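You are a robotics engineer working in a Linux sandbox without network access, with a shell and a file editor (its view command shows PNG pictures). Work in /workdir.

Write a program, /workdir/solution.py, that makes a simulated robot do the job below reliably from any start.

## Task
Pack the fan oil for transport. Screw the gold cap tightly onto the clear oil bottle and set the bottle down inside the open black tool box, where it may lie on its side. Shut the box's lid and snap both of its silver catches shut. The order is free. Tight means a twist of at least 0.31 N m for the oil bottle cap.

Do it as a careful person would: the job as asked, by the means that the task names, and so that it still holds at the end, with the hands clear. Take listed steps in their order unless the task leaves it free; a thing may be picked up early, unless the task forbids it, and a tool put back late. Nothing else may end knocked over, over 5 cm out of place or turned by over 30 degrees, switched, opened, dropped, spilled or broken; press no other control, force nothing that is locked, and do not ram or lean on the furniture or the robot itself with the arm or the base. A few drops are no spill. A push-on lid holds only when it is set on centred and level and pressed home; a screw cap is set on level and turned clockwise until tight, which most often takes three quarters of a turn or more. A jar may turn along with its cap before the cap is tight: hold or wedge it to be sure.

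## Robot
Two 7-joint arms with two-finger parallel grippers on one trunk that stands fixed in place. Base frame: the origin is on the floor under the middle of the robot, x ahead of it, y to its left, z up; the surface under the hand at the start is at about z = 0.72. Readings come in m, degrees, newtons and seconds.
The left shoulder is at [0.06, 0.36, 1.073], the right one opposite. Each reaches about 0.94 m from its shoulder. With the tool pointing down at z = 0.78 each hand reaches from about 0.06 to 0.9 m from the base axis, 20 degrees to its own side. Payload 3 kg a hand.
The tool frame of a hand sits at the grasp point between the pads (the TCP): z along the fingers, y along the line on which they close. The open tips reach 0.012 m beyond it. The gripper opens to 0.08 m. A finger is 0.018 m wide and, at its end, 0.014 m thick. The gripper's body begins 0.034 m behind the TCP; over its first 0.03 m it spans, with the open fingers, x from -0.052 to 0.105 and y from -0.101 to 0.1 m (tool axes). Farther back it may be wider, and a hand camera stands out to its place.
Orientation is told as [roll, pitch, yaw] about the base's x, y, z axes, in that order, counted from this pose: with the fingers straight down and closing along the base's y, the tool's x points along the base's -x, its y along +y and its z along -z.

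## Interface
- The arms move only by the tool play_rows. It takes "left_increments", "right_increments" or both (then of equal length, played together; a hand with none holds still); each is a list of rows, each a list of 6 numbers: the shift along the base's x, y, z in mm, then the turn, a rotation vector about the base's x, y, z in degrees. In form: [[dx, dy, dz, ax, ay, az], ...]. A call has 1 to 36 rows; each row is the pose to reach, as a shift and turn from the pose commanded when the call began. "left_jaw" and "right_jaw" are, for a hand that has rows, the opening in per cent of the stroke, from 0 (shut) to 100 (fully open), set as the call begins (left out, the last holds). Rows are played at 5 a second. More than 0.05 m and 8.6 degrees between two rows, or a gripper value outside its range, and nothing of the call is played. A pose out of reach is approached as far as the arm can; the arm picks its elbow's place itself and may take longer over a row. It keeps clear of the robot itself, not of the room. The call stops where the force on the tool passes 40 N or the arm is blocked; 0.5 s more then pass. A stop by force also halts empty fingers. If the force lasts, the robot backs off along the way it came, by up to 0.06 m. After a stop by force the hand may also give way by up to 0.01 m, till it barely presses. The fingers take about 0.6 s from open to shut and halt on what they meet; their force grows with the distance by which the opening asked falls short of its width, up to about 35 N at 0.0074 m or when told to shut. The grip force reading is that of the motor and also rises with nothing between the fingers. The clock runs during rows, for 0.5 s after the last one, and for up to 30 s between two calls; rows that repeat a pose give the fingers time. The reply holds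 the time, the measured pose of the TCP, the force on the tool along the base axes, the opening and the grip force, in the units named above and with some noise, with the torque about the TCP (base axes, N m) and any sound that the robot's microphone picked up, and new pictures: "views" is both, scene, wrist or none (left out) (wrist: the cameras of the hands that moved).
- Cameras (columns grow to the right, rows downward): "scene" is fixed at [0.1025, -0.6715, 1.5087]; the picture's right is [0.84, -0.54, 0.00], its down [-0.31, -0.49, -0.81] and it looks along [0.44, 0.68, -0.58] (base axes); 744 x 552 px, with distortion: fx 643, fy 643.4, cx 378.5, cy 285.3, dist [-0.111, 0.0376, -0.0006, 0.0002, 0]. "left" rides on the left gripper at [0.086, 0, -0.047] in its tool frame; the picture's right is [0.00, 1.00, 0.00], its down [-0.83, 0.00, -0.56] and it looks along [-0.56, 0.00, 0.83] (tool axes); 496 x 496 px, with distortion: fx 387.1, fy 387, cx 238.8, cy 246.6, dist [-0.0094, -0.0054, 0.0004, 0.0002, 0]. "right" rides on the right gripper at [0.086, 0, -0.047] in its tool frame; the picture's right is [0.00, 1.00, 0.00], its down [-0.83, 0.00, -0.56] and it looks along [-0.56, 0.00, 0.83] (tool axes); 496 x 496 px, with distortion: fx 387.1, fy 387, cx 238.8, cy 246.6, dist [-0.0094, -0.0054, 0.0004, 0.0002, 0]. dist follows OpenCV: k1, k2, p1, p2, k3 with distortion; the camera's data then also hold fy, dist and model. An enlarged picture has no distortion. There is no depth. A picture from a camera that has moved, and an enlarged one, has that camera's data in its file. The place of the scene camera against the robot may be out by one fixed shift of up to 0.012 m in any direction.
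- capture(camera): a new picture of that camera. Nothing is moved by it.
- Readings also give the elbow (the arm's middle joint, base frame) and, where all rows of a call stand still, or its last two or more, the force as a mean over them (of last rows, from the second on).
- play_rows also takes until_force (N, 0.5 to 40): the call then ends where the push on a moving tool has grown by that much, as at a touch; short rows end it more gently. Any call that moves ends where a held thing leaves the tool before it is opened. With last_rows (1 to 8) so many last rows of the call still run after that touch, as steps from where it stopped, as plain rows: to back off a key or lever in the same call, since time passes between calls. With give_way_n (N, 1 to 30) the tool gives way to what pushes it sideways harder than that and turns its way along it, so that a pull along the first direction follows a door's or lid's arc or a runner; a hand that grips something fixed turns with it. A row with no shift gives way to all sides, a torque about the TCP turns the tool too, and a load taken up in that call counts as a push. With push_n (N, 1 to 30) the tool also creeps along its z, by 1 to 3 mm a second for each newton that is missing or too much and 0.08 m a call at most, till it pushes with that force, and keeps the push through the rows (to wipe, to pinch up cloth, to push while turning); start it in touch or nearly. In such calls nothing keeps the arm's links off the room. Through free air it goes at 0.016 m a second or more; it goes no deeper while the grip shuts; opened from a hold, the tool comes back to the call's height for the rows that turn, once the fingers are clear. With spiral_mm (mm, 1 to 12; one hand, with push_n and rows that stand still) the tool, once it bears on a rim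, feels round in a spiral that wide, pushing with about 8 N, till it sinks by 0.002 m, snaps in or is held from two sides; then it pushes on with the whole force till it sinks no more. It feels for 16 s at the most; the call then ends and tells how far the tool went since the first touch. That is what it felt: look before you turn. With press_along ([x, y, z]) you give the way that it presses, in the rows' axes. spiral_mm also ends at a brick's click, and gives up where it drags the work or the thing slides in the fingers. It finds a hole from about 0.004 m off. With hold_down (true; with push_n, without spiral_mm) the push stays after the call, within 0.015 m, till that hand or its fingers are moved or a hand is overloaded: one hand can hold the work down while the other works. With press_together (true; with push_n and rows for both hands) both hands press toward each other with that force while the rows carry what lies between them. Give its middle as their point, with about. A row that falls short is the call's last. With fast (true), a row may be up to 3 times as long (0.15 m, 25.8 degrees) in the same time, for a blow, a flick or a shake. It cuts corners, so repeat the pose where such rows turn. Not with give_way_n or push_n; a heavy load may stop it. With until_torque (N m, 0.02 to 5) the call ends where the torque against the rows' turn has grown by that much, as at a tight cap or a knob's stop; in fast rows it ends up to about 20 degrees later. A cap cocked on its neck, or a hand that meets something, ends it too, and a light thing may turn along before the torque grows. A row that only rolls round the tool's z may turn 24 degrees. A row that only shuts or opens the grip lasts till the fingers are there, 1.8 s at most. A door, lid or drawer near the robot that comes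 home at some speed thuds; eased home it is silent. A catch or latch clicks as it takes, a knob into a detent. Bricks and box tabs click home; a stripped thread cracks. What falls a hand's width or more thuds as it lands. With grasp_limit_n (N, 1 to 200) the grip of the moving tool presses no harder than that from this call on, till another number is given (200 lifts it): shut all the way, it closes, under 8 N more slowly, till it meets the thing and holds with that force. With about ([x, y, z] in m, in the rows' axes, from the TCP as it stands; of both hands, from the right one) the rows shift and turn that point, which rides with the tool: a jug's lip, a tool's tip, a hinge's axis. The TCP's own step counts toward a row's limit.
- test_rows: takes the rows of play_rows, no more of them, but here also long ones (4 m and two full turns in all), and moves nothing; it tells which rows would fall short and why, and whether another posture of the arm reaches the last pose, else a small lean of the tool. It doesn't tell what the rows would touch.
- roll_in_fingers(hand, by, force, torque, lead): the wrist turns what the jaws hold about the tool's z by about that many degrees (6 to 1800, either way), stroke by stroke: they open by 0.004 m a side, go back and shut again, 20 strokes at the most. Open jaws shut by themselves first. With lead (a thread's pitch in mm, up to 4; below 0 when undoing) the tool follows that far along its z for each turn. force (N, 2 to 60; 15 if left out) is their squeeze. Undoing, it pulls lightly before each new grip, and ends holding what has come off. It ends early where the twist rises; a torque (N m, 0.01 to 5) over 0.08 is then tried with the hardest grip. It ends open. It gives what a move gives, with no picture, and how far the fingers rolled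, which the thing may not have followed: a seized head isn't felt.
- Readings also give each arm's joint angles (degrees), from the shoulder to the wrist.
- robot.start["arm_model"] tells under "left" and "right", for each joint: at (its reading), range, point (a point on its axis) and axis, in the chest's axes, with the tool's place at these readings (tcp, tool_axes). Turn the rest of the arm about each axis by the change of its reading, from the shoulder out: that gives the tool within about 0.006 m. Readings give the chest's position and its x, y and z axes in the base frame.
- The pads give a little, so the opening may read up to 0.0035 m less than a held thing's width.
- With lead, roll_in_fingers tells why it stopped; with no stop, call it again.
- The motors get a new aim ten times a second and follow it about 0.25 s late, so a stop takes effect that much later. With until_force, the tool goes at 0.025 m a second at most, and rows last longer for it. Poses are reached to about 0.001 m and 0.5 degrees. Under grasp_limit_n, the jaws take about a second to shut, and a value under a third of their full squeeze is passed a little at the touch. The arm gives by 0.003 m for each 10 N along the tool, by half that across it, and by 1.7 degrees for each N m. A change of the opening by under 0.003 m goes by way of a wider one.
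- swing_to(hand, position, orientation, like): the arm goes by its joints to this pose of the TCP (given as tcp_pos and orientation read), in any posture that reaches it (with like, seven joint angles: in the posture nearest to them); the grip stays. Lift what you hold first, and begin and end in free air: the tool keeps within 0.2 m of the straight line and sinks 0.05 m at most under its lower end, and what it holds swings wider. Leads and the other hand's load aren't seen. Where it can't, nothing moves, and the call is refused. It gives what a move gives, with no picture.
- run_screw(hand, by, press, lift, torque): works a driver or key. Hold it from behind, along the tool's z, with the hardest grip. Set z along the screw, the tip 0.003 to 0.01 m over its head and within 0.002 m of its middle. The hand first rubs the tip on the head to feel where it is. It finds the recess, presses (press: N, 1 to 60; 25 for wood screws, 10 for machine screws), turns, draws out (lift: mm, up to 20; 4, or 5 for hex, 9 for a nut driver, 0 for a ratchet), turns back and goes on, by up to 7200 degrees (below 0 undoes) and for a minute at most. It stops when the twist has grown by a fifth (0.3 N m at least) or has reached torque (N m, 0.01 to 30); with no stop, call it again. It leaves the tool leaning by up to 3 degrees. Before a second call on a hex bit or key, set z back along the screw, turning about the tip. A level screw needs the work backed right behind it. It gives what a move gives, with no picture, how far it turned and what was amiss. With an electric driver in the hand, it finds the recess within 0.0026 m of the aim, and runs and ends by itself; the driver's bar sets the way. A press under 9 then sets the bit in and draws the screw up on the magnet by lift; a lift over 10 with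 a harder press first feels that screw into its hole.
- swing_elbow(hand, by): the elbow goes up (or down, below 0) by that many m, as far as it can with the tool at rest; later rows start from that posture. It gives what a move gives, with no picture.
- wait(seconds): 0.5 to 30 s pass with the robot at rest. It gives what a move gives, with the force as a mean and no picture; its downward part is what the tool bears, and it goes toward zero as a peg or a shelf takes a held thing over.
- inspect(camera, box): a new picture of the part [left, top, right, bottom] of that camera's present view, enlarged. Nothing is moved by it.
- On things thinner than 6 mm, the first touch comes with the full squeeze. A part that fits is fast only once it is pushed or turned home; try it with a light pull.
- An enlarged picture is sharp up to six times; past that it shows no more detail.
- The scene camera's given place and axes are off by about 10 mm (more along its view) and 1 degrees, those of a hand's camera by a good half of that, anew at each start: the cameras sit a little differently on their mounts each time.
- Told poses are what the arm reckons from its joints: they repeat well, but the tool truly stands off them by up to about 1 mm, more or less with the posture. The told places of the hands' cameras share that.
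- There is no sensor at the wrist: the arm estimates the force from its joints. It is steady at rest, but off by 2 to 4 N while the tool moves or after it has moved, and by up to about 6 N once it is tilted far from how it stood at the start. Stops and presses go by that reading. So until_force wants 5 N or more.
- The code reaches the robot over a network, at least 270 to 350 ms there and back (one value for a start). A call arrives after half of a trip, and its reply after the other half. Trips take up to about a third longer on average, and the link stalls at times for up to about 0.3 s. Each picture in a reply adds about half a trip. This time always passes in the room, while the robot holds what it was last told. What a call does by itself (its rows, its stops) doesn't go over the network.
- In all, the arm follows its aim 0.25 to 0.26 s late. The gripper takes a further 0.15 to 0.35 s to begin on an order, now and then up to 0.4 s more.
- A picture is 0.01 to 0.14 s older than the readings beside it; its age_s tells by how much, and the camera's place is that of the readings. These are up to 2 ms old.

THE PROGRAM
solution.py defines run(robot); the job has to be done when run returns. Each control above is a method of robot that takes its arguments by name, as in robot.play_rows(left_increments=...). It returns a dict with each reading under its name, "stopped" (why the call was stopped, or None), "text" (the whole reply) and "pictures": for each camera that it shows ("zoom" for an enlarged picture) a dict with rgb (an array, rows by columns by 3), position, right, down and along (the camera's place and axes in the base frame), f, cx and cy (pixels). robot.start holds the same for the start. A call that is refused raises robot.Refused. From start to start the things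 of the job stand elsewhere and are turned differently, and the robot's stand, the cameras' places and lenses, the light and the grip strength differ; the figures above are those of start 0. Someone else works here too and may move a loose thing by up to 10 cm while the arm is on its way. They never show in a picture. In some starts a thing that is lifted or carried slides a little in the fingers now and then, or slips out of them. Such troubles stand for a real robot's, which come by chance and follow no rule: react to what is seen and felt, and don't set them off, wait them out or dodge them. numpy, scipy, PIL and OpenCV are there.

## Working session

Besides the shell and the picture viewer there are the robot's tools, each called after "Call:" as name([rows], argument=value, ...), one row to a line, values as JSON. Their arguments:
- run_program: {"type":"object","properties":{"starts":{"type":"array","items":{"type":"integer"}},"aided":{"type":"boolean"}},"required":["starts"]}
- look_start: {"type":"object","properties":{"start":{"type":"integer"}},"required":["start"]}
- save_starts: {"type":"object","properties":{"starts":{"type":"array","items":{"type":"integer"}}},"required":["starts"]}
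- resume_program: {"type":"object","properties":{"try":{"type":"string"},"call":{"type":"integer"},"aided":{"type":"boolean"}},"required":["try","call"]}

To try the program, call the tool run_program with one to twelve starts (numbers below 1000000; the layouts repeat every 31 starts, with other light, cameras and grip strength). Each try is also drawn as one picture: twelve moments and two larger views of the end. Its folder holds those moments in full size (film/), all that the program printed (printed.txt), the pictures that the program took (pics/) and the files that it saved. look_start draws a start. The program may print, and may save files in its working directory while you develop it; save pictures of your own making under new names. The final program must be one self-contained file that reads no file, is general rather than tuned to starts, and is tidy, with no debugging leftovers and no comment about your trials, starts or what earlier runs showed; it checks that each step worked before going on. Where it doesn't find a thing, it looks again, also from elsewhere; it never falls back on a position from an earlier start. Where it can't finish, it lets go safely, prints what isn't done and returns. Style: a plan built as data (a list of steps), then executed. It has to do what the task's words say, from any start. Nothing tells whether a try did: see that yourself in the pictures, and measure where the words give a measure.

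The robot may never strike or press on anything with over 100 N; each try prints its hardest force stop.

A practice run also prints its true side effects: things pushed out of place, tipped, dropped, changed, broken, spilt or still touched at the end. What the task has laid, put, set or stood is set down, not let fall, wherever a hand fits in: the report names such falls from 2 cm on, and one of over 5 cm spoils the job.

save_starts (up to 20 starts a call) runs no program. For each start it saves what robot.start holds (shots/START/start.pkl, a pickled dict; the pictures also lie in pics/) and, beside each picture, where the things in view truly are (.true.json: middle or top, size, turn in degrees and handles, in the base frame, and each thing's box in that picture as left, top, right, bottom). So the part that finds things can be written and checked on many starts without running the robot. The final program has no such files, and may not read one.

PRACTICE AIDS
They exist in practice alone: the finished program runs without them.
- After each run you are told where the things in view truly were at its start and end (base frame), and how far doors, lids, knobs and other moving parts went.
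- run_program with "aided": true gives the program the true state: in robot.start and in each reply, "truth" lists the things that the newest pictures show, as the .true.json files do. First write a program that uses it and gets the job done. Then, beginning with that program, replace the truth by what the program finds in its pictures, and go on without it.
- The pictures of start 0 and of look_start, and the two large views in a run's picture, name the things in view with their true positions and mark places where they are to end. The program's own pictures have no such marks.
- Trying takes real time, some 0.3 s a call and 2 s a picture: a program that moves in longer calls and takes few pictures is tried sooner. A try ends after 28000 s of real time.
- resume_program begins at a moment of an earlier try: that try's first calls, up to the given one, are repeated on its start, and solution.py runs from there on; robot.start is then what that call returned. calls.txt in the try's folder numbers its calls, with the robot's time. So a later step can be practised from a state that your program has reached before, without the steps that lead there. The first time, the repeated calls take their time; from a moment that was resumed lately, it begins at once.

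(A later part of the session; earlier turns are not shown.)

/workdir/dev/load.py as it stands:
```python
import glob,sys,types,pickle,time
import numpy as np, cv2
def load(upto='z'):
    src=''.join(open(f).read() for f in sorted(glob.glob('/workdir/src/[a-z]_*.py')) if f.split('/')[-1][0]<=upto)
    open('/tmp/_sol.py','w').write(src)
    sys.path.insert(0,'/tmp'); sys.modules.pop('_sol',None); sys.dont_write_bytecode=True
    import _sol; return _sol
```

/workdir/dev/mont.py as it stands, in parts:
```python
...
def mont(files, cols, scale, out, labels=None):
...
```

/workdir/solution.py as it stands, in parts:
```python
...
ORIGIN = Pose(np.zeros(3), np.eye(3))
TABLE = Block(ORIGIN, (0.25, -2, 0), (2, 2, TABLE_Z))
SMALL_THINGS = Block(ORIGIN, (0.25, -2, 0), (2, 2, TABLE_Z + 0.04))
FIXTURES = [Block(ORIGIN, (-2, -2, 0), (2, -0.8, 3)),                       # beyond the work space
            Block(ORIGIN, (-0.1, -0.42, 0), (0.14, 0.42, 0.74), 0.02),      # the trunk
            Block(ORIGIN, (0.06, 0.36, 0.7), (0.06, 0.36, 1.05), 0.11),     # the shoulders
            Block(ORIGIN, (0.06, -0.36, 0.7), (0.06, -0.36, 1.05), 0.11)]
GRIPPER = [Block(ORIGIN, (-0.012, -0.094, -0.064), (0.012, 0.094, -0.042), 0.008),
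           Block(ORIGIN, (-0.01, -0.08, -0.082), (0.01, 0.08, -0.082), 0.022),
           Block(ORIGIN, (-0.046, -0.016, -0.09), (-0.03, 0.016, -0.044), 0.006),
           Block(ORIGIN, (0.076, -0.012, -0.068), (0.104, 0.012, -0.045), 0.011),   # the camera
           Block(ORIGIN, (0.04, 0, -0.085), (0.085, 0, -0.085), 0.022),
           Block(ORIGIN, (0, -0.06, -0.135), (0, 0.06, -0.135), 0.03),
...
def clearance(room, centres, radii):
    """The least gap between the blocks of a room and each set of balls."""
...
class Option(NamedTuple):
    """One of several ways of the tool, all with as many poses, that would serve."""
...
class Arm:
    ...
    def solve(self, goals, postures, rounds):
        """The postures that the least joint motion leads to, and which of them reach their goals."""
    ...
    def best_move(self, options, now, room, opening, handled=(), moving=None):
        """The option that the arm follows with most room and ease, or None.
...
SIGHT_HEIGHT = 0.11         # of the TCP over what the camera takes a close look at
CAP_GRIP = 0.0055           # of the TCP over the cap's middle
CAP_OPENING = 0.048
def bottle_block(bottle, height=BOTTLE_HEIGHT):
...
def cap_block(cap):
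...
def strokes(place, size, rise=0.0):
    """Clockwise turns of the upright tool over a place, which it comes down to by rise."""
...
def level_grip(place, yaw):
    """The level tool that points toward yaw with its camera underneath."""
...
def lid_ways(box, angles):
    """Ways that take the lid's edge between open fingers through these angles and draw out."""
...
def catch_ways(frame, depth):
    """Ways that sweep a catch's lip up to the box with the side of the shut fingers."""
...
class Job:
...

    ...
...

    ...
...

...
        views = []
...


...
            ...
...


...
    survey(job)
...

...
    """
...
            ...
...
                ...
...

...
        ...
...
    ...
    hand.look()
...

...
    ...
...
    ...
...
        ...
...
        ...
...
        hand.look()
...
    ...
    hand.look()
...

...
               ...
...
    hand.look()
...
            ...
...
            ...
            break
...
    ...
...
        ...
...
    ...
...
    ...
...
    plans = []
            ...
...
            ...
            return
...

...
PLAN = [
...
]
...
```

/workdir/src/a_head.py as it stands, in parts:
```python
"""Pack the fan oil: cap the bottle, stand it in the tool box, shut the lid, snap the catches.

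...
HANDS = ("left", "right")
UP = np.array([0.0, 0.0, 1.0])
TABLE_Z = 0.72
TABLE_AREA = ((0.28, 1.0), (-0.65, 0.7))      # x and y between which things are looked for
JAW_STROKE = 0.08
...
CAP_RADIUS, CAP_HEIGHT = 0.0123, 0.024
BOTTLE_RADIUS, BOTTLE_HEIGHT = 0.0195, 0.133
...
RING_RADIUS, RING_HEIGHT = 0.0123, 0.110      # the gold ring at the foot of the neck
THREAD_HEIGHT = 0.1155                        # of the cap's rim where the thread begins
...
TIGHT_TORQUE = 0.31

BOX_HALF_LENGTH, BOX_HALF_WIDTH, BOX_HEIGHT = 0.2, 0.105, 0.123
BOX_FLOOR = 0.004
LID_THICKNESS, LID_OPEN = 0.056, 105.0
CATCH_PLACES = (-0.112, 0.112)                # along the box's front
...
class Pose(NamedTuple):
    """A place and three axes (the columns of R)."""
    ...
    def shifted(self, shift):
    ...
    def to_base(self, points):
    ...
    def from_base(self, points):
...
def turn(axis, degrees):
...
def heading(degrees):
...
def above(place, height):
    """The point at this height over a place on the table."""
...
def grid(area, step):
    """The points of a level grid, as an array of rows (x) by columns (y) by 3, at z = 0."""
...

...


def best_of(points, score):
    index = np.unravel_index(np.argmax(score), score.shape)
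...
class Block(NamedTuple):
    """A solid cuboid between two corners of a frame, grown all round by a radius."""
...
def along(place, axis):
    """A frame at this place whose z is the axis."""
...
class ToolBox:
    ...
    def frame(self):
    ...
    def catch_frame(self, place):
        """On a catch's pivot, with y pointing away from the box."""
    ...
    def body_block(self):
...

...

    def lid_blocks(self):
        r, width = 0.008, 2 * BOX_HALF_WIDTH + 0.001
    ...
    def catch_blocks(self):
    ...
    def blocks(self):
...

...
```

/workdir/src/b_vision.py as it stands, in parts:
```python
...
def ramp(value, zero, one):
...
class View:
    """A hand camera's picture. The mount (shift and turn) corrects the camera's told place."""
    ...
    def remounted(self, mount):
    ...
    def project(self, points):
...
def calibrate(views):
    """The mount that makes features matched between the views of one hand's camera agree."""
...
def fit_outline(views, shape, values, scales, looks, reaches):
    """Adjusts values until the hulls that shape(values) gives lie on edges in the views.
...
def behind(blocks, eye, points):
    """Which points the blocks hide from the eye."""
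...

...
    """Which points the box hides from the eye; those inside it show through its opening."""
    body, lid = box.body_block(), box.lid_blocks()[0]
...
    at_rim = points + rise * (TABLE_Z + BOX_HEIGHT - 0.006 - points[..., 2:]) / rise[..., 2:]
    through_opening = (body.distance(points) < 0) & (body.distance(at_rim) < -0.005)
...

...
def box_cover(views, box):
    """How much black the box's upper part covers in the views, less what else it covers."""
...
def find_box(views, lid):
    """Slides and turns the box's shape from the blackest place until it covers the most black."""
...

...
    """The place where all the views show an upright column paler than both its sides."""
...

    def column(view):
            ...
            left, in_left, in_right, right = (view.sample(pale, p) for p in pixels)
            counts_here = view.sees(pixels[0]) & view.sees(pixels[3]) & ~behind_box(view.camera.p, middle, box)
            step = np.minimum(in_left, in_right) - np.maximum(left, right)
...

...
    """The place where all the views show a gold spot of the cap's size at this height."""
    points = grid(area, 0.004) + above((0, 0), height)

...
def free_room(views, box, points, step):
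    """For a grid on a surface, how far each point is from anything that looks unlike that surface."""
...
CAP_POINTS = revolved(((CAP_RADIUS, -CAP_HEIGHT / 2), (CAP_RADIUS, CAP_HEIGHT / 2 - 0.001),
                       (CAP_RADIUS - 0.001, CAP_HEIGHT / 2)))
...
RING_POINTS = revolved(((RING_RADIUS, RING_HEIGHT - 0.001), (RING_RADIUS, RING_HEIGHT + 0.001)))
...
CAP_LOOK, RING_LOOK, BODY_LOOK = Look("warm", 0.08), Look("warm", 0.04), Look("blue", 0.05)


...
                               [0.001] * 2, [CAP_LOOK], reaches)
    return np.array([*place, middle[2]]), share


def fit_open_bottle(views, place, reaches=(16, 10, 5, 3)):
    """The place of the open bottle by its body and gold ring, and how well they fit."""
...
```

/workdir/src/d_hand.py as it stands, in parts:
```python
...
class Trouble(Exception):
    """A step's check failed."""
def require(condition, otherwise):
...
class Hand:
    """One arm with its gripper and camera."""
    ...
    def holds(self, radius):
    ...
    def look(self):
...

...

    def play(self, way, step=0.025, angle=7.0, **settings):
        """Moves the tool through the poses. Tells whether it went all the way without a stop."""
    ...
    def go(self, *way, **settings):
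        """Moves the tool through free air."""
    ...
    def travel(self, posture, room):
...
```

```bash
cd /workdir && python3 - <<'E'
s=open('src/b_vision.py').read()
s=s.replace('''def behind_box(view, points, box):
    """Which points the box hides from this view;''','''def behind_box(eye, points, box):
    """Which points the box hides from the eye;''')
s=s.replace("rise = view.camera.p - points","rise = eye - points").replace("return behind([lid], view.camera.p, points) | behind([body], view.camera.p, points) & ~through_opening","return behind([lid], eye, points) | behind([body], eye, points) & ~through_opening")
s=s.replace("behind_box(view, ","behind_box(view.camera.p, ")
s=s.replace('''def find_bottle(views, box):''','''def find_bottle(views, box, area=TABLE_AREA):''').replace("places = grid(TABLE_AREA, 0.005)","places = grid(area, 0.005)")
s=s.replace('''def find_gold(views, box, height):''','''def find_gold(views, box, height, area=TABLE_AREA):''').replace("grid(TABLE_AREA, 0.004)","grid(area, 0.004)")
a=s.index('def fit_cap'); b=s.index('def fit_open_bottle')
s=s[:a]+'''def fit_gold(views, points, middle, reaches=(12, 6, 3)):
    """The middle of an upright gold shape at a known height, and how well its outline fits."""
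    place, share = fit_outline(views, lambda v: [points + [*v, middle[2]]], middle[:2],
                               [0.001] * 2, [CAP_LOOK], reaches)
    return np.array([*place, middle[2]]), share


'''+s[b:]
s=s.replace('''CAP_LOOK, RING''','''CAP_ON_RING_POINTS = np.vstack([CAP_POINTS, RING_POINTS - CAP_ON_BOTTLE * UP])
CAP_LOOK, RING''').replace("def fit_open_bottle(views, place, reaches=(10, 5, 3))","def fit_open_bottle(views, place, reaches=(16, 10, 5, 3))")
open('src/b_vision.py','w').write(s)
s=open('src/a_head.py').read()
s=s.replace("CAPPED_HEIGHT = 0.137\n","CAP_ON_BOTTLE = 0.125                         # the height of the cap's middle when it is screwed down\n")
s=s.replace('''def best_of(''','''def around(place, reach):
    return [(middle - reach, middle + reach) for middle in place[:2]]


def best_of(''')
open('src/a_head.py','w').write(s)
E
cat > src/f_job.py <<'E'
# ---------------------------------------------------------------- what is known

SURVEY = ((0.50, 0.23, -65, 0), (0.56, 0.0, 0, 28), (0.50, -0.20, 60, 0), (0.37, 0.0, 0, 0))
UNSEEN = Block(ORIGIN, (0.25, -2, 0), (2, 2, 1.08))     # all that may stand on the table
CAMERA_PLACE, CAMERA_AXIS = np.array([0.086, 0, -0.047]), np.array([-0.56, 0, 0.83])


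class Job:
    """The two hands and what they have found out."""

    def __init__(self, robot):
        self.hands = self.left, self.right = [Hand(robot, name) for name in HANDS]
        self.views = []             # of the last survey
        self.on_table = []          # places where things were seen to stand
        self.box = None
        self.bottle = None          # its foot, while it is out of the hands and its place is known
        self.cap = None             # its middle, likewise

    def other(self, hand):
        return self.right if hand is self.left else self.left

    def room(self, hand, ground=SMALL_THINGS, bottle=True):
        """What the hand's arm has to keep clear of."""
        other = self.other(hand)
        blocks = [*FIXTURES, ground, *other.arm.blocks(other.posture, other.parts)]
        blocks += self.box.blocks() if self.box else [UNSEEN]
        return blocks + [bottle_block(self.bottle)] if bottle and self.bottle else blocks

    def park(self, *hands):
        for hand in hands:
            if np.abs(hand.posture - hand.home).max() > 3:
                hand.travel(hand.home, self.room(hand))

    def approach(self, hand, move):
        """Takes the hand to the beginning of a move, and gives the move's way."""
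        require(move, f"the {hand.name} hand can't get there")
        hand.travel(move.first, self.room(hand))
        return move.way

    def look_at(self, hand, point, distance, sides=(-60, 60)):
        """Views of a point from as many of these sides as the hand can reach."""
        views = []
        for side in sides:
            options = []
            for yaw, lean in itertools.product((-40, -20, 0, 20, 40), (0, 15)):
                R = pointing_down(side + yaw, lean)
                eye = point - distance * R @ CAMERA_AXIS
                if not behind(self.box.lid_blocks()[:1], eye, point):
                    options.append(Option([Pose(eye - R @ CAMERA_PLACE, R)], abs(yaw) / 100))
            move = hand.plan(options, self.room(hand))
            if move:
                self.approach(hand, move)
                views.append(hand.look())
        return views


# ---------------------------------------------------------------- steps

def survey(job):
    """Looks over the table with both hand cameras."""
    job.park(*job.hands)
    job.views = []
    for hand in job.hands:
        views = [hand.look()]
        for x, y, yaw, lean in SURVEY:
            pose = Pose(np.array([x, hand.side * (0.22 + y) - 0.03, 1.24]), pointing_down(hand.side * yaw, lean))
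            job.approach(hand, hand.plan([Option([pose])], job.room(hand)))
            views.append(hand.look())
        job.park(hand)
        if not hand.mount.any():
            hand.mount, count = calibrate(views)
            note("calibrated", hand.name, count, hand.mount)
        job.views += [view.remounted(hand.mount) for view in views]


def find_things(job):
    survey(job)
    box, share = find_box(job.views, LID_OPEN)
    require(share > 0.35, "the tool box isn't seen")
    place, score = find_bottle(job.views, box)
    require(score > 0.5, "the bottle isn't seen")
    middle, gold = find_gold(job.views, box, CAP_HEIGHT / 2)
    require(gold > 0.35, "the cap isn't seen")
    note("found", box, share, place, score, middle, gold)
    job.box, job.bottle, job.cap = box, along(above(place, 0), UP), along(middle, UP)
    job.on_table = [place[:2], middle[:2], *box.frame.to_base([[-0.1, 0, 0], [0.1, 0, 0]])[:, :2]]
    floor = grid(((-0.19, 0.19), (-0.094, 0.094)), 0.004) + [0, 0, BOX_FLOOR]
    job.floor = floor, free_room(job.views, box, box.frame.to_base(floor + 0.004 * UP), 0.004)


def sight_gold(job, hand, points, middle):
    """Takes a close look at an upright gold shape from two sides, and gives its middle.

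    What the two sights differ by is the camera's error, which is taken out of its mount.
    """
    for _ in range(3):
        over = middle + SIGHT_HEIGHT * UP
        options = [Option([Pose(over, pointing_down(yaw + part * swing)) for part in (0, 1)], 40 / abs(swing))
                   for yaw in YAWS for swing in (-105, -60, 60, 105)]
        sights = []
        for pose in job.approach(hand, hand.plan(options, job.room(hand))):
            hand.go(pose)
            view = hand.look()
            middle, gold = find_gold([view], job.box, middle[2] - TABLE_Z, around(middle, 0.12))
            middle, share = fit_gold([view], points, middle)
            note("sight", middle, gold, share)
            require(gold > 0.3 and share > 0.4, "the cap is no longer there")
            if np.linalg.norm((middle - over)[:2]) > 0.012:
                break
            sights.append((middle, view))
        else:
            (first, first_view), (middle, view) = sights
            error = np.linalg.solve((first_view.tool.R - view.tool.R)[:2, :2], (first - middle)[:2])
            shift = view.tool.R[:, :2] @ error
            note("bias", error, middle - shift)
            if np.linalg.norm(shift) < 0.007:
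                hand.mount = hand.mount - np.r_[shift @ view.told.R, 0, 0, 0]
                return middle - shift
    raise Trouble("the sights of the cap don't agree")


def take(job, hand, move, opening, radius):
    """Goes down a move's way, shuts the fingers on a thing of this radius and lifts it."""
    hand.grip(opening)
    over, grip = job.approach(hand, move)
    hand.go(grip.shifted(0.5 * (over.p - grip.p)))
    if hand.play([grip], step=0.01, until_force=8):
        hand.grip(0)
    note("take", hand.pose.p - grip.p, hand.width, hand.reply["stopped"])
    if not hand.holds(radius):
        hand.grip(opening)
        hand.go(over)
        raise Trouble("the fingers missed")
    return hand.pose


def pick_cap(job):
    hand = job.left
    middle = sight_gold(job, hand, CAP_POINTS, job.cap.p)
    grips = [(Pose(middle + CAP_GRIP * UP, pointing_down(yaw, lean)), lean)
             for yaw in YAWS for lean in (-20, -10, 0, 12, 24, 34)]
    options = [Option([grip.shifted(0.06 * UP), grip], abs(lean) / 40) for grip, lean in grips]
    tool = take(job, hand, hand.plan(options, job.room(hand, TABLE), CAP_OPENING), CAP_OPENING, CAP_RADIUS)
    hand.load, job.cap = [cap_block(along(tool.from_base(middle) * [1, 0, 1], UP @ tool.R))], None
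    hand.look()
    hand.go(tool.shifted(0.07 * UP))
    hand.look()
    require(hand.holds(CAP_RADIUS), "the cap slipped out")


def set_cap_on(job):
    hand = job.left
    over = above(job.bottle.p, RING_HEIGHT + SIGHT_HEIGHT)
    job.approach(hand, hand.plan([Option([Pose(over + drop * UP, pointing_down(yaw)) for drop in (0, -0.085)])
                                  for yaw in YAWS], job.room(hand, bottle=False)))
    foot, share = fit_open_bottle([hand.look()], job.bottle.p)
    note("bottle", foot, share)
    require(share > 0.4, "the bottle is no longer there")
    job.bottle = along(foot, UP)
    require(hand.holds(CAP_RADIUS), "the cap slipped out")
    held = hand.load[0].frame
    lean = np.degrees(np.arctan2(held.R[0, 2], -held.R[2, 2]))
    seats = [Pose(above(foot, THREAD_HEIGHT + CAP_HEIGHT / 2) - R @ held.p, R)
             for R in (pointing_down(yaw, lean) for yaw in YAWS)]
    options = [Option([seat.shifted(0.06 * UP), seat]) for seat in seats]
    over, seat = job.approach(hand, hand.plan(options, job.room(hand, bottle=False), CAP_OPENING))
    hand.go(seat.shifted(0.028 * UP))
    hand.look()
    hand.play([seat.shifted(-0.008 * UP)], step=0.003, until_force=6)
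    note("seat", hand.pose.p - seat.p, hand.reply["stopped"], hand.reply["left_ft_force"])
    if hand.pose.p[2] - seat.p[2] > 0.008:
        hand.play([hand.pose] * 3, push_n=8, spiral_mm=4)
        note("spiral", hand.pose.p - seat.p, hand.reply["text"][-300:])
    require(abs(hand.pose.p[2] - seat.p[2]) < 0.005, "the cap didn't go over the neck")
    hand.grip(CAP_OPENING)
    hand.go(hand.pose.shifted(0.035 * UP))


def screw_cap_down(job):
    hand, turned = job.left, 0
    place = above(job.bottle.p, THREAD_HEIGHT + CAP_HEIGHT / 2 + CAP_GRIP)
    for size in (115, 60):
        move = hand.plan(strokes(place, size, 0.035), job.room(hand, bottle=False), CAP_OPENING)
        if move:
            break
    _, start, end, _ = job.approach(hand, move)
    while turned < 340:
        hand.go(start)
        hand.grip(0)
        require(hand.holds(CAP_RADIUS), "the cap isn't on the bottle")
        hand.play([hand.pose, end], angle=8, push_n=8)
        note("stroke", hand.pose.p - end.p, hand.reply["stopped"], hand.reply["left_ft_force"], hand.reply["left_ft_torque"])
        hand.look()
        hand.grip(CAP_OPENING)
        turned += size
    hand.go(end.shifted(0.04 * UP))


def bottle_grips(middle):
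    return [Option([Pose(middle + (CAP_GRIP + rise) * UP, pointing_down(yaw)) for rise in (0.05, 0)])
            for yaw in YAWS]


def pick_bottle(job, hand):
    job.park(job.other(hand))
    middle = sight_gold(job, hand, CAP_ON_RING_POINTS, job.bottle.p + CAP_ON_BOTTLE * UP)
    job.bottle = along(above(middle, 0), UP)
    move = hand.plan(bottle_grips(middle), job.room(hand, bottle=False), CAP_OPENING)
    tool = take(job, hand, move, CAP_OPENING, CAP_RADIUS)
    hand.load, job.bottle = [bottle_block(along([0, 0, CAP_ON_BOTTLE + CAP_GRIP], -UP))], None
    hand.look()
    hand.go(tool.shifted(0.06 * UP))
    hand.look()
    require(hand.holds(CAP_RADIUS), "the bottle slipped out")


def set_bottle_down(job, hand, spots, rise):
    """Stands the held bottle on the best of these (place, cost) spots, coming from rise over it."""
    foot = hand.load[0].frame.p
    options = [Option([Pose(spot - R @ foot + height * UP, R) for height in (rise, 0)], cost)
               for spot, cost in spots for R in map(pointing_down, YAWS)]
    over, down = job.approach(hand, hand.plan(options, job.room(hand)[:-0 or None], CAP_OPENING))
    hand.look()
    require(hand.holds(CAP_RADIUS), "the bottle slipped out")
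    hand.go(down.shifted(0.03 * UP))
    hand.play([down.shifted(-0.008 * UP)], step=0.004, until_force=6)
    note("down", hand.pose.p - down.p, hand.reply["stopped"])
    require(hand.holds(CAP_RADIUS), "the bottle slipped out")
    job.bottle = along(down.to_base(foot), UP)
    hand.grip(CAP_OPENING)
    hand.go(down.shifted(0.1 * UP))
    hand.look()


def bring_bottle_near(job):
    """Where the right hand can't well reach the bottle, the left one stands it nearer."""
    shoulder = job.right.arm.points[0]
    if np.linalg.norm((job.bottle.p - shoulder)[:2]) < 0.77:
        return
    places = grid(TABLE_AREA, 0.01) + above((0, 0), 0)
    free = free_room(job.views, job.box, places + 0.005 * UP, 0.01)
    known = cv2.convexHull(np.array(job.on_table, np.float32))
    spots = []
    for place, room in zip(places[::2, ::2].reshape(-1, 3), free[::2, ::2].ravel()):
        reach = np.linalg.norm((place - shoulder)[:2])
        if room > 0.035 and reach < 0.765 and cv2.pointPolygonTest(known, place[:2].tolist(), True) > -0.01:
            gap = clearance(job.box.blocks(), place + np.outer([0.1, 0.2, 0.3], UP), 0)
            spots.append((place, ramp(gap, 0.16, 0.03) + ramp(room, 0.08, 0) + ramp(reach, 0.68, 0.8)))
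    require(spots, "there is no free place for the bottle between the hands")
    pick_bottle(job, job.left)
    set_bottle_down(job, job.left, sorted(spots, key=itemgetter(1))[:8], 0.06)


def plan_tightening(job):
    """Moves for the left hand to hold the hanging bottle and for the right one to turn its cap."""
    left, right, plans = job.left, job.right, []
    here = right.pose.p
    places = [above(place, height) for place in grid(around(here, 0.14), 0.07).reshape(-1, 3) for height in (0.18, 0.26)]
    fixed = [*FIXTURES, SMALL_THINGS, *job.box.blocks()]
    for place in sorted(places, key=lambda place: np.linalg.norm(place - here)):
        hold = left.plan([Option([level_grip(place - back * heading(yaw), yaw) for back in (0.11, 0)])
                          for yaw in YAWS], fixed, JAW_STROKE)
        twist = hold and right.plan(strokes(place + 0.078 * UP, 110),
                                    fixed + left.arm.blocks(hold.last, GRIPPER), CAP_OPENING)
        if twist:
            plans.append((hold.cost + twist.cost + 3 * np.linalg.norm(place - here), hold, twist))
        if len(plans) > 5:
            break
    require(plans, "there is no room for both hands at the bottle")
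    note("tighten plans", [plan[0] for plan in plans])
    return min(plans, key=itemgetter(0))[1:]


def tighten_cap(job):
    left, right = job.hands
    hold, twist = plan_tightening(job)
    _, start, end, _ = job.approach(right, twist)
    left.grip(JAW_STROKE)
    back, grip = job.approach(left, hold)
    left.look()
    right.look()
    require(right.holds(CAP_RADIUS), "the bottle slipped out")
    left.go(grip)
    left.grip(0)
    require(left.holds(BOTTLE_RADIUS), "the left hand missed the bottle")
    for angle in range(0, 111, 6):
        pose = Pose(start.p, turn(UP, -angle) @ start.R)
        right.play([pose] * 4)
        note("twist", angle, right.reply["right_ft_torque"][2], right.reply["left_ft_torque"][2], right.reply["right_grasp_force"], right.width, truth(right.robot.capture(camera="right")))
    right.play([Pose(start.p, turn(UP, 2) @ right.pose.R)] * 4)
    left.grip(JAW_STROKE)
    note("rest", left.reply["right_ft_torque"][2], left.reply["left_ft_torque"][2])
    left.go(back)
    left.look()
    job.park(left)


def stow_bottle(job):
    floor, free = job.floor
    peaks = (free > 0.028) & (free == ndimage.maximum_filter(free, 7))
    spots = [(job.box.frame.to_base(spot), (0.045 - room) / 0.03) for spot, room in zip(floor[peaks], free[peaks])]
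    require(spots, "there is no free place in the box")
    set_bottle_down(job, job.right, sorted(spots, key=itemgetter(1))[:20], BOX_HEIGHT + 0.03)
    note("stowed", job.box.frame.from_base(job.bottle.p))
    job.bottle = None


def find_box_again(job, lid):
    job.park(job.left)
    views = job.look_at(job.right, job.box.frame.to_base([0, 0, 0.19]), 0.42)
    box, share = find_box(views, lid)
    note("box", box, share, box_cover(views, box), box_cover(views, replace(box, lid=LID_OPEN - lid)))
    require(share > 0.3, "the tool box isn't seen as it should be")
    job.box = box


def best_hand(job, options, opening, moving):
    """The hand that does one of the options best once the other is parked, and its move."""
    plans = []
    for hand in job.hands:
        other = job.other(hand)
        room = [*FIXTURES, SMALL_THINGS, *other.arm.blocks(other.home, other.parts)]
        move = hand.plan(options, room, opening, moving=moving)
        if move:
            plans.append((move.cost, hand, move))
    require(plans, "neither hand can get there")
    note("hands", [(plan[1].name, plan[0]) for plan in plans])
    _, hand, move = min(plans, key=itemgetter(0))
    job.park(job.other(hand))
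    hand.grip(opening)
    return hand, job.approach(hand, move)


def shut_lid(job):
    find_box_again(job, LID_OPEN)
    angles = np.linspace(LID_OPEN, 10, 12)
    moving = [replace(job.box, lid=angle).blocks() for angle in (angles[0], *angles, angles[-1])]
    hand, way = best_hand(job, lid_ways(job.box, angles), JAW_STROKE, moving)
    hand.look()
    hand.go(way[1], step=0.012)
    hand.go(*way[2:-1], step=0.02, angle=5)
    hand.look()
    hand.go(way[-1], step=0.006)
    note("lid", hand.reply.get("heard"))
    job.box = replace(job.box, lid=0)
    find_box_again(job, 0)


def snap_catch(job, place):
    for depth in (0.014, 0.01, 0.006):
        options = catch_ways(job.box.catch_frame(place), depth)
        solid = [job.box.body_block(), *job.box.lid_blocks()]
        hand, way = best_hand(job, options, 0, [solid] * len(options[0].way))
        hand.look()
        hand.go(way[1])
        hand.play(way[2:], step=0.005)
        heard = hand.reply.get("heard")
        note("catch", heard, hand.reply["stopped"])
        hand.look()
        if "click" in str(heard):
            return
    raise Trouble("the catch didn't click")


def clear_hands(job):
    find_box_again(job, 0)
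    job.park(*job.hands)


# ---------------------------------------------------------------- the plan

class Step(NamedTuple):
    name: str
    action: Callable


PLAN = [
    Step("find the things", find_things),
    Step("pick up the cap", pick_cap),
    Step("set the cap on the bottle", set_cap_on),
    Step("screw the cap down", screw_cap_down),
    Step("bring the bottle near the right hand", bring_bottle_near),
    Step("pick up the bottle", lambda job: pick_bottle(job, job.right)),
    Step("tighten the cap", tighten_cap),
    Step("stand the bottle in the box", stow_bottle),
    Step("shut the lid", shut_lid),
    Step("snap the first catch", partial(snap_catch, place=CATCH_PLACES[0])),
    Step("snap the second catch", partial(snap_catch, place=CATCH_PLACES[1])),
    Step("take the hands clear", clear_hands),
]


def run(robot):
    job = Job(robot)
    for step in PLAN:
        note("STEP", step.name)
        step.action(job)
E
python3 - <<'E'
s=open('/workdir/src/d_hand.py').read()
s=s.replace('''    def play(self''','''    def plan(self, options, room, opening=None, **more):
        return self.arm.best_move(options, self.posture, room, self.width if opening is None else opening, **more)

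    def play(self''')
open('/workdir/src/d_hand.py','w').write(s)
s=open('/workdir/src/f_job.py').read()
s=s.replace('''    over, down = job.approach(hand, hand.plan(options, job.room(hand)[:-0 or None], CAP_OPENING))''','''    over, down = job.approach(hand, hand.plan(options, job.room(hand), CAP_OPENING))''')
open('/workdir/src/f_job.py','w').write(s)
s=open('/workdir/src/a_head.py').read()
s=s.replace('''    def lid_blocks(self):''','''    def wall_blocks(self):
        """The four walls, and the floor with the tools that lie on it."""
        x, y = BOX_HALF_LENGTH - 0.003, BOX_HALF_WIDTH - 0.003
        walls = [((-x, s * y, 0), (x, s * y, BOX_HEIGHT - 0.003)) for s in (-1, 1)]
        walls += [((s * x, -y, 0), (s * x, y, BOX_HEIGHT - 0.003)) for s in (-1, 1)]
        return [Block(self.frame, low, high, 0.003) for low, high in (*walls, ((-x, -y, 0), (x, y, 0.09)))]

    def lid_blocks(self):''').replace("return [self.body_block(), *self.lid_blocks(), *self.catch_blocks()]","return [*self.wall_blocks(), *self.lid_blocks(), *self.catch_blocks()]")
open('/workdir/src/a_head.py','w').write(s)
E
cat > dev/wrap.py <<'E'


# ---- development recorder (not part of the final program)
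import pickle as _pickle, sys as _sys, time as _time, traceback as _tb
np.set_printoptions(precision=4, suppress=True, linewidth=200)
_log, _state = [], {"step": "", "t": 0.0}


def _fmt(x):
    if isinstance(x, (float, np.floating)): return f"{x:.4g}"
    if isinstance(x, ToolBox): return f"Box({x.x:.4f},{x.y:.4f},{x.yaw:.1f},{x.lid})"
    if isinstance(x, (list, tuple)): return "[" + ",".join(map(_fmt, x)) + "]"
    return str(x)


def note(*a):
    if a[0] == "STEP": _state["step"] = a[1]
    print(f"{_state['t']:6.1f}", *map(_fmt, a), file=_state["out"], flush=True)


def truth(reply):
    return " ".join(f"{t['name'][-6:]}{t['centre']}y{t.get('yaw')}t{t.get('tilt')}" for t in reply.get("truth") or [] if t["name"].startswith("oil bottle")) + \
           " ".join(f" {t['name'][:1]}{t['name'][-3:]}={t['now']}" for t in reply.get("truth") or [] if "tool box" in t["name"] and "now" in t)


class _Recorder:
    def __init__(self, robot):
        self._robot, self.start, self.Refused, self.last, self.n = robot, robot.start, robot.Refused, None, 0

    def __getattr__(self, name):
        def call(**k):
            self.n += 1
            r = self.last = getattr(self._robot, name)(**k)
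            _state["t"] = r.get("time", _state["t"])
            if r.get("stopped") or r.get("heard"): note("  !", self.n, name, r.get("stopped"), r.get("heard"))
            if name == "swing_to":
                d = np.abs(np.array(r[k["hand"] + "_joint angles"]) - k["like"]).max()
                if d > 5: note("  ! posture off", self.n, d, np.round(k["like"]), r[k["hand"] + "_joint angles"])
            if "out of reach" in r.get("text", ""): note("  ! reach", self.n, r["text"][-200:])
            return r
        return call


_look, _run = Hand.look, run


def _logged_look(self):
    view = _look(self)
    picture = dict(view.picture, rgb=cv2.imencode(".png", view.rgb)[1])
    _log.append(dict(step=_state["step"], t=_state["t"], hand=self.name, picture=picture, tool=tuple(view.tool), width=view.width,
                     mount=self.mount.copy(), truth=self.robot.last.get("truth"), call=self.robot.n))
    note("  look", len(_log) - 1, "call", self.robot.n, self.name[0], view.tool.p, view.width, truth(self.robot.last))
    return view


Hand.look = _logged_look


def run(robot):
    _state["out"] = open("out.txt", "w")
    try:
        _run(_Recorder(robot))
    except Exception as e:
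        _tb.print_exc(file=_state["out"]); print("FAILED in", _state["step"], repr(e))
    note("END cpu", _time.process_time())
    _pickle.dump(_log, open("looks.pkl", "wb"))
E
cat > build.sh <<'E'
#!/bin/bash
# dev build: ./build.sh ; final build: ./build.sh final
cd /workdir
if [ "$1" = final ]; then cat src/[a-z]_*.py | grep -v '^ *note(' > solution.py; else cat src/[a-z]_*.py dev/wrap.py > solution.py; fi
python3 -c "import ast;ast.parse(open('solution.py').read())" && wc -l solution.py; python3 -m pyflakes solution.py 2>/dev/null
E
chmod +x build.sh; ./build.sh
```

```text
1393 solution.py
```

Call:
run_program(starts=[24,0], aided=true)

```text
start 24: the program ran to its end; ended at 105 s after 50 calls; force stops 0; side effects: oil bottle/cap is still touched; picture: runs/010_start24/film.png
truly, at the start (base frame, m): oil bottle middle [0.615, 0.101, 0.786], turned 82.0 degrees; tool box top [0.621, -0.263, 0.724], turned -77.0 degrees; tool box lid middle [0.791, -0.223, 0.938], turned to 105.0 degrees (shut 0.0, open 105.0); right tool box catch middle [0.522, -0.401, 0.828], turned to 60.1 degrees (shut 0.0, open 100.0); left tool box catch middle [0.471, -0.183, 0.828], turned to 60.1 degrees (shut 0.0, open 100.0)
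truly, at the end (base frame, m): oil bottle middle [0.615, 0.1, 0.787], turned 81.0 degrees; tool box top [0.621, -0.263, 0.724], turned -77.0 degrees; tool box lid middle [0.791, -0.223, 0.938], turned to 105.0 degrees (shut 0.0, open 105.0); right tool box catch middle [0.522, -0.401, 0.828], turned to 60.1 degrees (shut 0.0, open 100.0); left tool box catch middle [0.471, -0.183, 0.828], turned to 60.1 degrees (shut 0.0, open 100.0); oil bottle cap middle [0.616, 0.101, 0.865], turned -90.0 degrees; steel parts dish middle [0.78, 0.07, 0.733], turned -90.0 degrees; spinner nut middle [0.8, 0.17, 0.733], turned -90.0 degrees; grease brush middle [0.734, 0.3, 0.724], turned -90.0 degrees; left table drawer middle [0.612, 0.207, 0.611], slid to 0.0 (shut 0.0, open 0.3); masking tape middle [0.596, -0.156, 0.736], turned 103.0 degrees; guard nut middle [0.82, 0.26, 0.728], turned -90.0 degrees; small oil cup middle [0.77, 0.4, 0.734], turned -90.0 degrees; tool box middle [0.62, -0.263, 0.781], turned -77.0 degrees; right table drawer middle [0.612, -0.248, 0.611], slid to 0.0 (shut 0.0, open 0.3)
truly, parts that move: tool box lid turns from 0 (shut) to 105 (open) degrees: 105 at the start, 105 to 105 on the way, 105 at the end; right tool box catch turns from 0 (shut) to 100 (open) degrees: 60.1 at the start, 60.1 to 60.1 on the way, 60.1 at the end; left tool box catch turns from 0 (shut) to 100 (open) degrees: 60.1 at the start, 60.1 to 60.1 on the way, 60.1 at the end; left table drawer slides from 0 (shut) to 300 (open) mm: 0 at the start, 0 to 0 on the way, 0 at the end; rim ring clip turns from 0 (shut) to 80 (open) degrees: 80 at the start, 80 to 80 on the way, 80 at the end; right table drawer slides from 0 (shut) to 300 (open) mm: 0 at the start, 0 to 0 on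 the way, 0 at the end
FAILED in set the cap on the bottle Trouble("the cap didn't go over the neck")

start 0: the program ran to its end; ended at 124 s after 67 calls; force stops 0; side effects: oil bottle/cap is still touched; picture: runs/010_start0/film.png
truly, at the start (base frame, m): oil bottle middle [0.566, 0.371, 0.786], turned -131.0 degrees; tool box top [0.593, -0.162, 0.724], turned -82.0 degrees; tool box lid middle [0.766, -0.136, 0.938], turned to 105.0 degrees (shut 0.0, open 105.0); right tool box catch middle [0.483, -0.292, 0.828], turned to 60.1 degrees (shut 0.0, open 100.0); left tool box catch middle [0.45, -0.07, 0.828], turned to 60.1 degrees (shut 0.0, open 100.0)
truly, at the end (base frame, m): oil bottle middle [0.577, 0.386, 0.787], turned -115.0 degrees; tool box top [0.593, -0.162, 0.724], turned -82.0 degrees; tool box lid middle [0.766, -0.136, 0.938], turned to 105.0 degrees (shut 0.0, open 105.0); right tool box catch middle [0.483, -0.292, 0.828], turned to 60.1 degrees (shut 0.0, open 100.0); left tool box catch middle [0.45, -0.07, 0.828], turned to 60.1 degrees (shut 0.0, open 100.0); oil bottle cap middle [0.579, 0.388, 0.846], turned 87.0 degrees; grease brush middle [0.734, 0.35, 0.724], turned -90.0 degrees; small oil cup middle [0.77, 0.45, 0.734], turned -90.0 degrees; left table drawer middle [0.612, 0.257, 0.611], slid to 0.0 (shut 0.0, open 0.3); guard nut middle [0.82, 0.31, 0.728], turned -90.0 degrees; spinner nut middle [0.8, 0.22, 0.733], turned -90.0 degrees; steel parts dish middle [0.78, 0.12, 0.733], turned -90.0 degrees; rim ring clip middle [0.894, 0.484, 0.727], turned to 80.0 degrees (shut 0.0, open 80.0); masking tape middle [0.577, -0.053, 0.736], turned 98.0 degrees
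truly, parts that move: tool box lid turns from 0 (shut) to 105 (open) degrees: 105 at the start, 105 to 105 on the way, 105 at the end; right tool box catch turns from 0 (shut) to 100 (open) degrees: 60.1 at the start, 60.1 to 60.1 on the way, 60.1 at the end; left tool box catch turns from 0 (shut) to 100 (open) degrees: 60.1 at the start, 60.1 to 60.1 on the way, 60.1 at the end; left table drawer slides from 0 (shut) to 300 (open) mm: 0 at the start, 0 to 0 on the way, 0 at the end; rim ring clip turns from 0 (shut) to 80 (open) degrees: 80 at the start, 80 to 80 on the way, 80 at the end
FAILED in screw the cap down Trouble("the cap isn't on the bottle")
```

```bash
cd /workdir && for s in 24 0; do grep -v -E "look [0-9] |^  |^Trace" runs/010_start$s/out.txt | cut -c1-330; done
```

```text
 104.4 spiral [ 0.0001 -0.0016  0.0173]  -0.2, 89.0, -9.2]
right_elbow: [-0.0469, -0.3441, 1.381]
left joints allow a turn about the tool's z of: [160.0, -230.0]
the left tool went since the first touch: [-0.0006, -0.0007, 0.0]
chest position: [-0.0002, -0.0001, 1.073]
chest axes: [[1.0, 0.0, 0.0001], [0.0, 1.0, 0.0], [-0.0001, 0.0, 1.0]]
<run_path>.Trouble: the cap didn't go over the neck
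 104.4 END cpu 16.01
the left tool went since the first touch: [0.0003, -0.0004, -0.0172]
chest position: [-0.0002, 0.0, 1.0729]
chest axes: [[1.0, 0.0, 0.0], [0.0, 1.0, 0.0], [0.0, 0.0, 1.0]]
stopped in row 3 (left hand): it sank and bears again, or is held from two sides; the commanded pose is now the measured one
 102.6 stroke [ 0.0005 -0.0008 -0.0015] None [-1.4,1.5,8.5] [-0.35,0.02,0.08]
 102.6   look 16 call 59 l [0.5655 0.3702 0.8515] 0.0238 bottle[0.565, 0.372, 0.786]y-146.0t0 le cap[0.565, 0.372, 0.846]y155.0t0 tlid=105.0  rtch=60.1  ltch=60.1
 115.4 stroke [ 0.0005  0.0003 -0.0044] None [0.2,2.8,7.2] [-0.34,-0.14,0.19]
 115.4   look 17 call 64 l [0.5655 0.3713 0.8486] 0.0238 bottle[0.566, 0.371, 0.787]y-162.0t0 le cap[0.566, 0.371, 0.845]y40.0t0 tlid=105.0  rtch=60.1  ltch=60.1
<run_path>.Trouble: the cap isn't on the bottle
 123.9 END cpu 16.94
```

```bash
cd /workdir && cat > dev/out.sh <<'E'
#!/bin/bash
# out.sh RUN_DIR [from-pattern]
grep -E "^ *[0-9]+\.[0-9] |Error|Trouble" /workdir/runs/$1/out.txt | grep -v -E "look [0-9] " | sed -E 's/ ?(tlid=105.0|[rl]tch=60.1)//g; s/ +/ /g' | awk -v p="${2:-.}" '$0~p{f=1} f' | cut -c1-${3:-190}
E
chmod +x dev/out.sh; dev/out.sh 010_start24; dev/out.sh 010_start0; tail -22 runs/010_start0/calls.txt | cut -c1-150
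```

```text
 0.0 STEP find the things
 18.0 ! posture off 10 11.21 [ 42. 3. -2. 90. 0. 87. 100.] [31.6,2.8,8.8,90.3,-0.5,86.8,100.5]
 26.2 calibrated left 406 [-0.0031 0.0003 -0.0031 -0.0102 -0.0131 -0.0157]
 39.5 ! posture off 23 8.722 [32. -4. 3. 98. 0. 86. 95.] [23.7,-3.9,11,98.2,0.6,85.7,94.5]
 46.3 calibrated right 352 [-0.0023 0.0003 0.0107 -0.0095 -0.0009 -0.0017]
 46.3 found Box(0.6198,-0.2611,282.9,105.0) 0.7253 [0.615 0.1 0. ] 0.9538 [0.568 0.218 0.732] 0.9203
 46.3 STEP pick up the cap
 61.3 look 10 call 32 l [0.5683 0.2183 0.8425] 0.0799 bottle[0.615, 0.101, 0.786]y82.0t0 le cap[0.57, 0.22, 0.732]y-90.0t0 
 61.3 sight [0.5708 0.2197 0.732 ] 1 0.88
 65.8 look 11 call 34 l [0.568 0.2176 0.8419] 0.0799 bottle[0.615, 0.101, 0.786]y82.0t0 le cap[0.57, 0.22, 0.732]y-90.0t0 
 65.8 sight [0.5707 0.2191 0.732 ] 1 0.902
 65.8 bias [-0.0002 0.0003] [0.5705 0.2194 0.732 ]
 75.5 take [ 0.0001 -0.0001 0.0003] 0.024 None
 75.5 look 12 call 40 l [0.5706 0.2193 0.7378] 0.024 bottle[0.615, 0.101, 0.786]y82.0t0 le cap[0.571, 0.22, 0.732]y-90.0t1 
 77.5 look 13 call 42 l [0.5699 0.2195 0.8071] 0.024 bottle[0.615, 0.101, 0.786]y82.0t0 le cap[0.57, 0.22, 0.802]y-90.0t1 
 77.5 STEP set the cap on the bottle
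 81.2 look 14 call 45 l [0.6143 0.0999 0.9402] 0.024 bottle[0.615, 0.101, 0.786]y82.0t0 le cap[0.614, 0.1, 0.935]y-90.0t1 
 81.2 bottle [0.6156 0.1017 0.72 ] 0.7317
 84.4 look 15 call 48 l [0.6157 0.1019 0.8816] 0.024 bottle[0.615, 0.101, 0.786]y82.0t0 le cap[0.616, 0.102, 0.876]y-90.0t0 
 87.0 ! 49 play_rows stopped in row 7 (left hand): the force on the tool changed by as much as was asked; the commanded pose now lies on the row's line, as far along as the tool got None
 87.0 seat [ 0.0005 -0.0002 0.0174] stopped in row 7 (left hand): the force on the tool changed by as much as was asked; the commanded pose now lies on the row's line, as far along as the to
 104.4 spiral [ 0.0001 -0.0016 0.0173] -0.2, 89.0, -9.2]
 raise Trouble(otherwise)
<run_path>.Trouble: the cap didn't go over the neck
 104.4 END cpu 16.01
 0.0 STEP find the things
 14.4 ! posture off 9 10.92 [ 42. 3. -2. 90. 0. 87. 100.] [31.9,3.2,8.5,89.7,-0.5,87.3,100.4]
 22.2 calibrated left 388 [ 0.0083 0.0025 0.0115 -0.0114 -0.0008 0.0119]
 34.6 ! posture off 22 8.312 [32. -4. 3. 98. 0. 86. 95.] [24.1,-3.8,10.6,98.1,0.8,85.8,94.7]
 41.1 calibrated right 328 [-0.0013 -0.0021 -0.0022 -0.0013 0.0018 0.0057]
 41.1 found Box(0.5919,-0.1615,278.1,105.0) 0.7271 [0.565 0.37 0. ] 0.8797 [0.568 0.266 0.732] 0.9033
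 41.1 STEP pick up the cap
 56.4 look 10 call 31 l [0.5681 0.2654 0.8419] 0.0801 bottle[0.566, 0.371, 0.786]y-131.0t0 le cap[0.57, 0.27, 0.732]y-90.0t0 
 56.4 sight [0.5706 0.2714 0.732 ] 1 0.8889
 60.9 look 11 call 33 l [0.5683 0.2661 0.842 ] 0.0801 bottle[0.566, 0.371, 0.786]y-131.0t0 le cap[0.57, 0.27, 0.732]y-90.0t0 
 60.9 sight [0.5699 0.2707 0.732 ] 1 1
 60.9 bias [-0.0006 0.0002] [0.57 0.2713 0.732 ]
 76.6 take [-0.0003 0.0002 -0.0001] 0.0238 None
 76.6 look 12 call 42 l [0.5697 0.2715 0.7374] 0.0238 bottle[0.566, 0.371, 0.786]y-131.0t0 le cap[0.57, 0.27, 0.732]y-90.0t0 
 78.4 look 13 call 44 l [0.5695 0.2716 0.8072] 0.0238 bottle[0.566, 0.371, 0.786]y-131.0t0 le cap[0.569, 0.271, 0.802]y-90.0t0 
 78.4 STEP set the cap on the bottle
 82.3 look 14 call 47 l [0.5648 0.3704 0.94 ] 0.0238 bottle[0.566, 0.371, 0.786]y-131.0t0 le cap[0.565, 0.369, 0.934]y-90.0t0 
 82.3 bottle [0.565 0.371 0.72 ] 0.7328
 85.3 look 15 call 50 l [0.5652 0.3709 0.8814] 0.0238 bottle[0.566, 0.371, 0.786]y-131.0t0 le cap[0.565, 0.37, 0.876]y-90.0t0 
 87.9 ! 51 play_rows stopped in row 7 (left hand): the force on the tool changed by as much as was asked; the commanded pose now lies on the row's line, as far along as the tool got None
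 87.9 seat [0.0003 0.0001 0.0174] stopped in row 7 (left hand): the force on the tool changed by as much as was asked; the commanded pose now lies on the row's line, as far along as the tool
 91.0 ! 52 play_rows stopped in row 3 (left hand): it sank and bears again, or is held from two sides; the commanded pose is now the measured one None
 91.0 spiral [0.0014 0.0002 0.0002] .0]
 94.0 STEP screw the cap down
 102.6 stroke [ 0.0005 -0.0008 -0.0015] None [-1.4,1.5,8.5] [-0.35,0.02,0.08]
 102.6 look 16 call 59 l [0.5655 0.3702 0.8515] 0.0238 bottle[0.565, 0.372, 0.786]y-146.0t0 le cap[0.565, 0.372, 0.846]y155.0t0 
 115.4 stroke [ 0.0005 0.0003 -0.0044] None [0.2,2.8,7.2] [-0.34,-0.14,0.19]
 115.4 look 17 call 64 l [0.5655 0.3713 0.8486] 0.0238 bottle[0.566, 0.371, 0.787]y-162.0t0 le cap[0.566, 0.371, 0.845]y40.0t0 
 raise Trouble(otherwise)
<run_path>.Trouble: the cap isn't on the bottle
 123.9 END cpu 16.94
46 82.3 s swing_to
47 82.5 s capture
48 84.1 s swing_to
49 85.3 s play_rows
50 85.6 s capture
51 87.9 s play_rows
52 91.0 s play_rows
53 92.8 s play_rows
54 94.0 s play_rows
55 95.9 s swing_to
56 97.1 s play_rows
57 98.7 s play_rows
58 102.6 s play_rows
59 102.9 s capture
60 105.1 s play_rows
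61 109.3 s play_rows
62 111.4 s play_rows
63 115.4 s play_rows
64 115.7 s capture
65 117.8 s play_rows
66 122.1 s play_rows
67 123.9 s play_rows
```

```bash
cd /workdir && ls runs/010_start0/ runs/010_start0/film runs/010_start0/pics | head -60 | tr '\n' ' '; cat > dev/looks.py <<'E'
from load import *; S=load('f'); from mont import mont
np.set_printoptions(precision=4,suppress=True,linewidth=200)
def looks(run):
    out=[]
    for r in pickle.load(open(f'/workdir/runs/{run}/looks.pkl','rb')):
        v=S.View(dict(r['picture'],rgb=cv2.imdecode(r['picture']['rgb'],1)),S.Pose(*r['tool']),r['width'],r['mount'])
        v.step,v.hand,v.mount,v.call=r['step'],r['hand'],r['mount'],r['call']; v.T={}
        for t in r['truth'] or []: v.T.setdefault(t['name'],{}).update(t)
        out.append(v)
    return out
def crop(v,p,hulls=(),r=40,k=5,img=None):
    c=v.project(np.array(p)); M=np.array([[k,0,r*k-c[0]*k],[0,k,r*k-c[1]*k]])
    im=cv2.warpAffine(v.rgb[:,:,::-1] if img is None else img,M,(int(2*r*k),int(2*r*k)),flags=cv2.INTER_CUBIC)
    for hh in hulls:
        q=(v.project(hh)-c)*k+r*k
        cv2.polylines(im,[cv2.convexHull(q.astype(np.float32)).round().astype(int)],True,(0,255,0),1)
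    return im
def draw(v,hulls=()):
    im=v.rgb[:,:,::-1].copy()
    for hh in hulls: cv2.polylines(im,[cv2.convexHull(v.project(hh).astype(np.float32)).round().astype(int)],True,(0,255,0),1)
    return im
E
cd dev; cat > v1.py <<'E'
from looks import *
ims=[]
for run,b in (('010_start24',[0.6156,0.1017]),('010_start0',[0.565,0.371])):
    V=looks(run)
    ims+=[draw(V[14]),crop(V[14],S.above(b,0.1),[],r=62,k=4),draw(V[15]),]
mont(ims,3,1,'m1.png')
E
python3 v1.py
```

```text
runs/010_start0/: calls.txt film film.png looks.pkl out.txt pics printed.txt solution.py  runs/010_start0/film: 00_0s.png 01_14s.png 02_21s.png 03_35s.png 04_54s.png 05_66s.png 06_72s.png 07_82s.png 08_94s.png 09_109s.png 10_115s.png 11_124s.png  runs/010_start0/pics: 000_left.json 000_left.png 000_right.json 000_right.png 000_scene.json 000_scene.png 003_left.json 003_left.png 006_left.json 006_left.png 009_left.json 009_left.png 012_left.json 012_left.png 015_left.json 015_left.png 019_right.json 019_right.png 022_right.json 022_right.png 025_right.json 025_right.png 028_right.json 028_right.png 031_right.json 031_right.png 038_left.json 038_left.png 041_left.json 041_left.png 052_left.json 052_left.png 055_left.json 055_left.png 059_left.json 
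```

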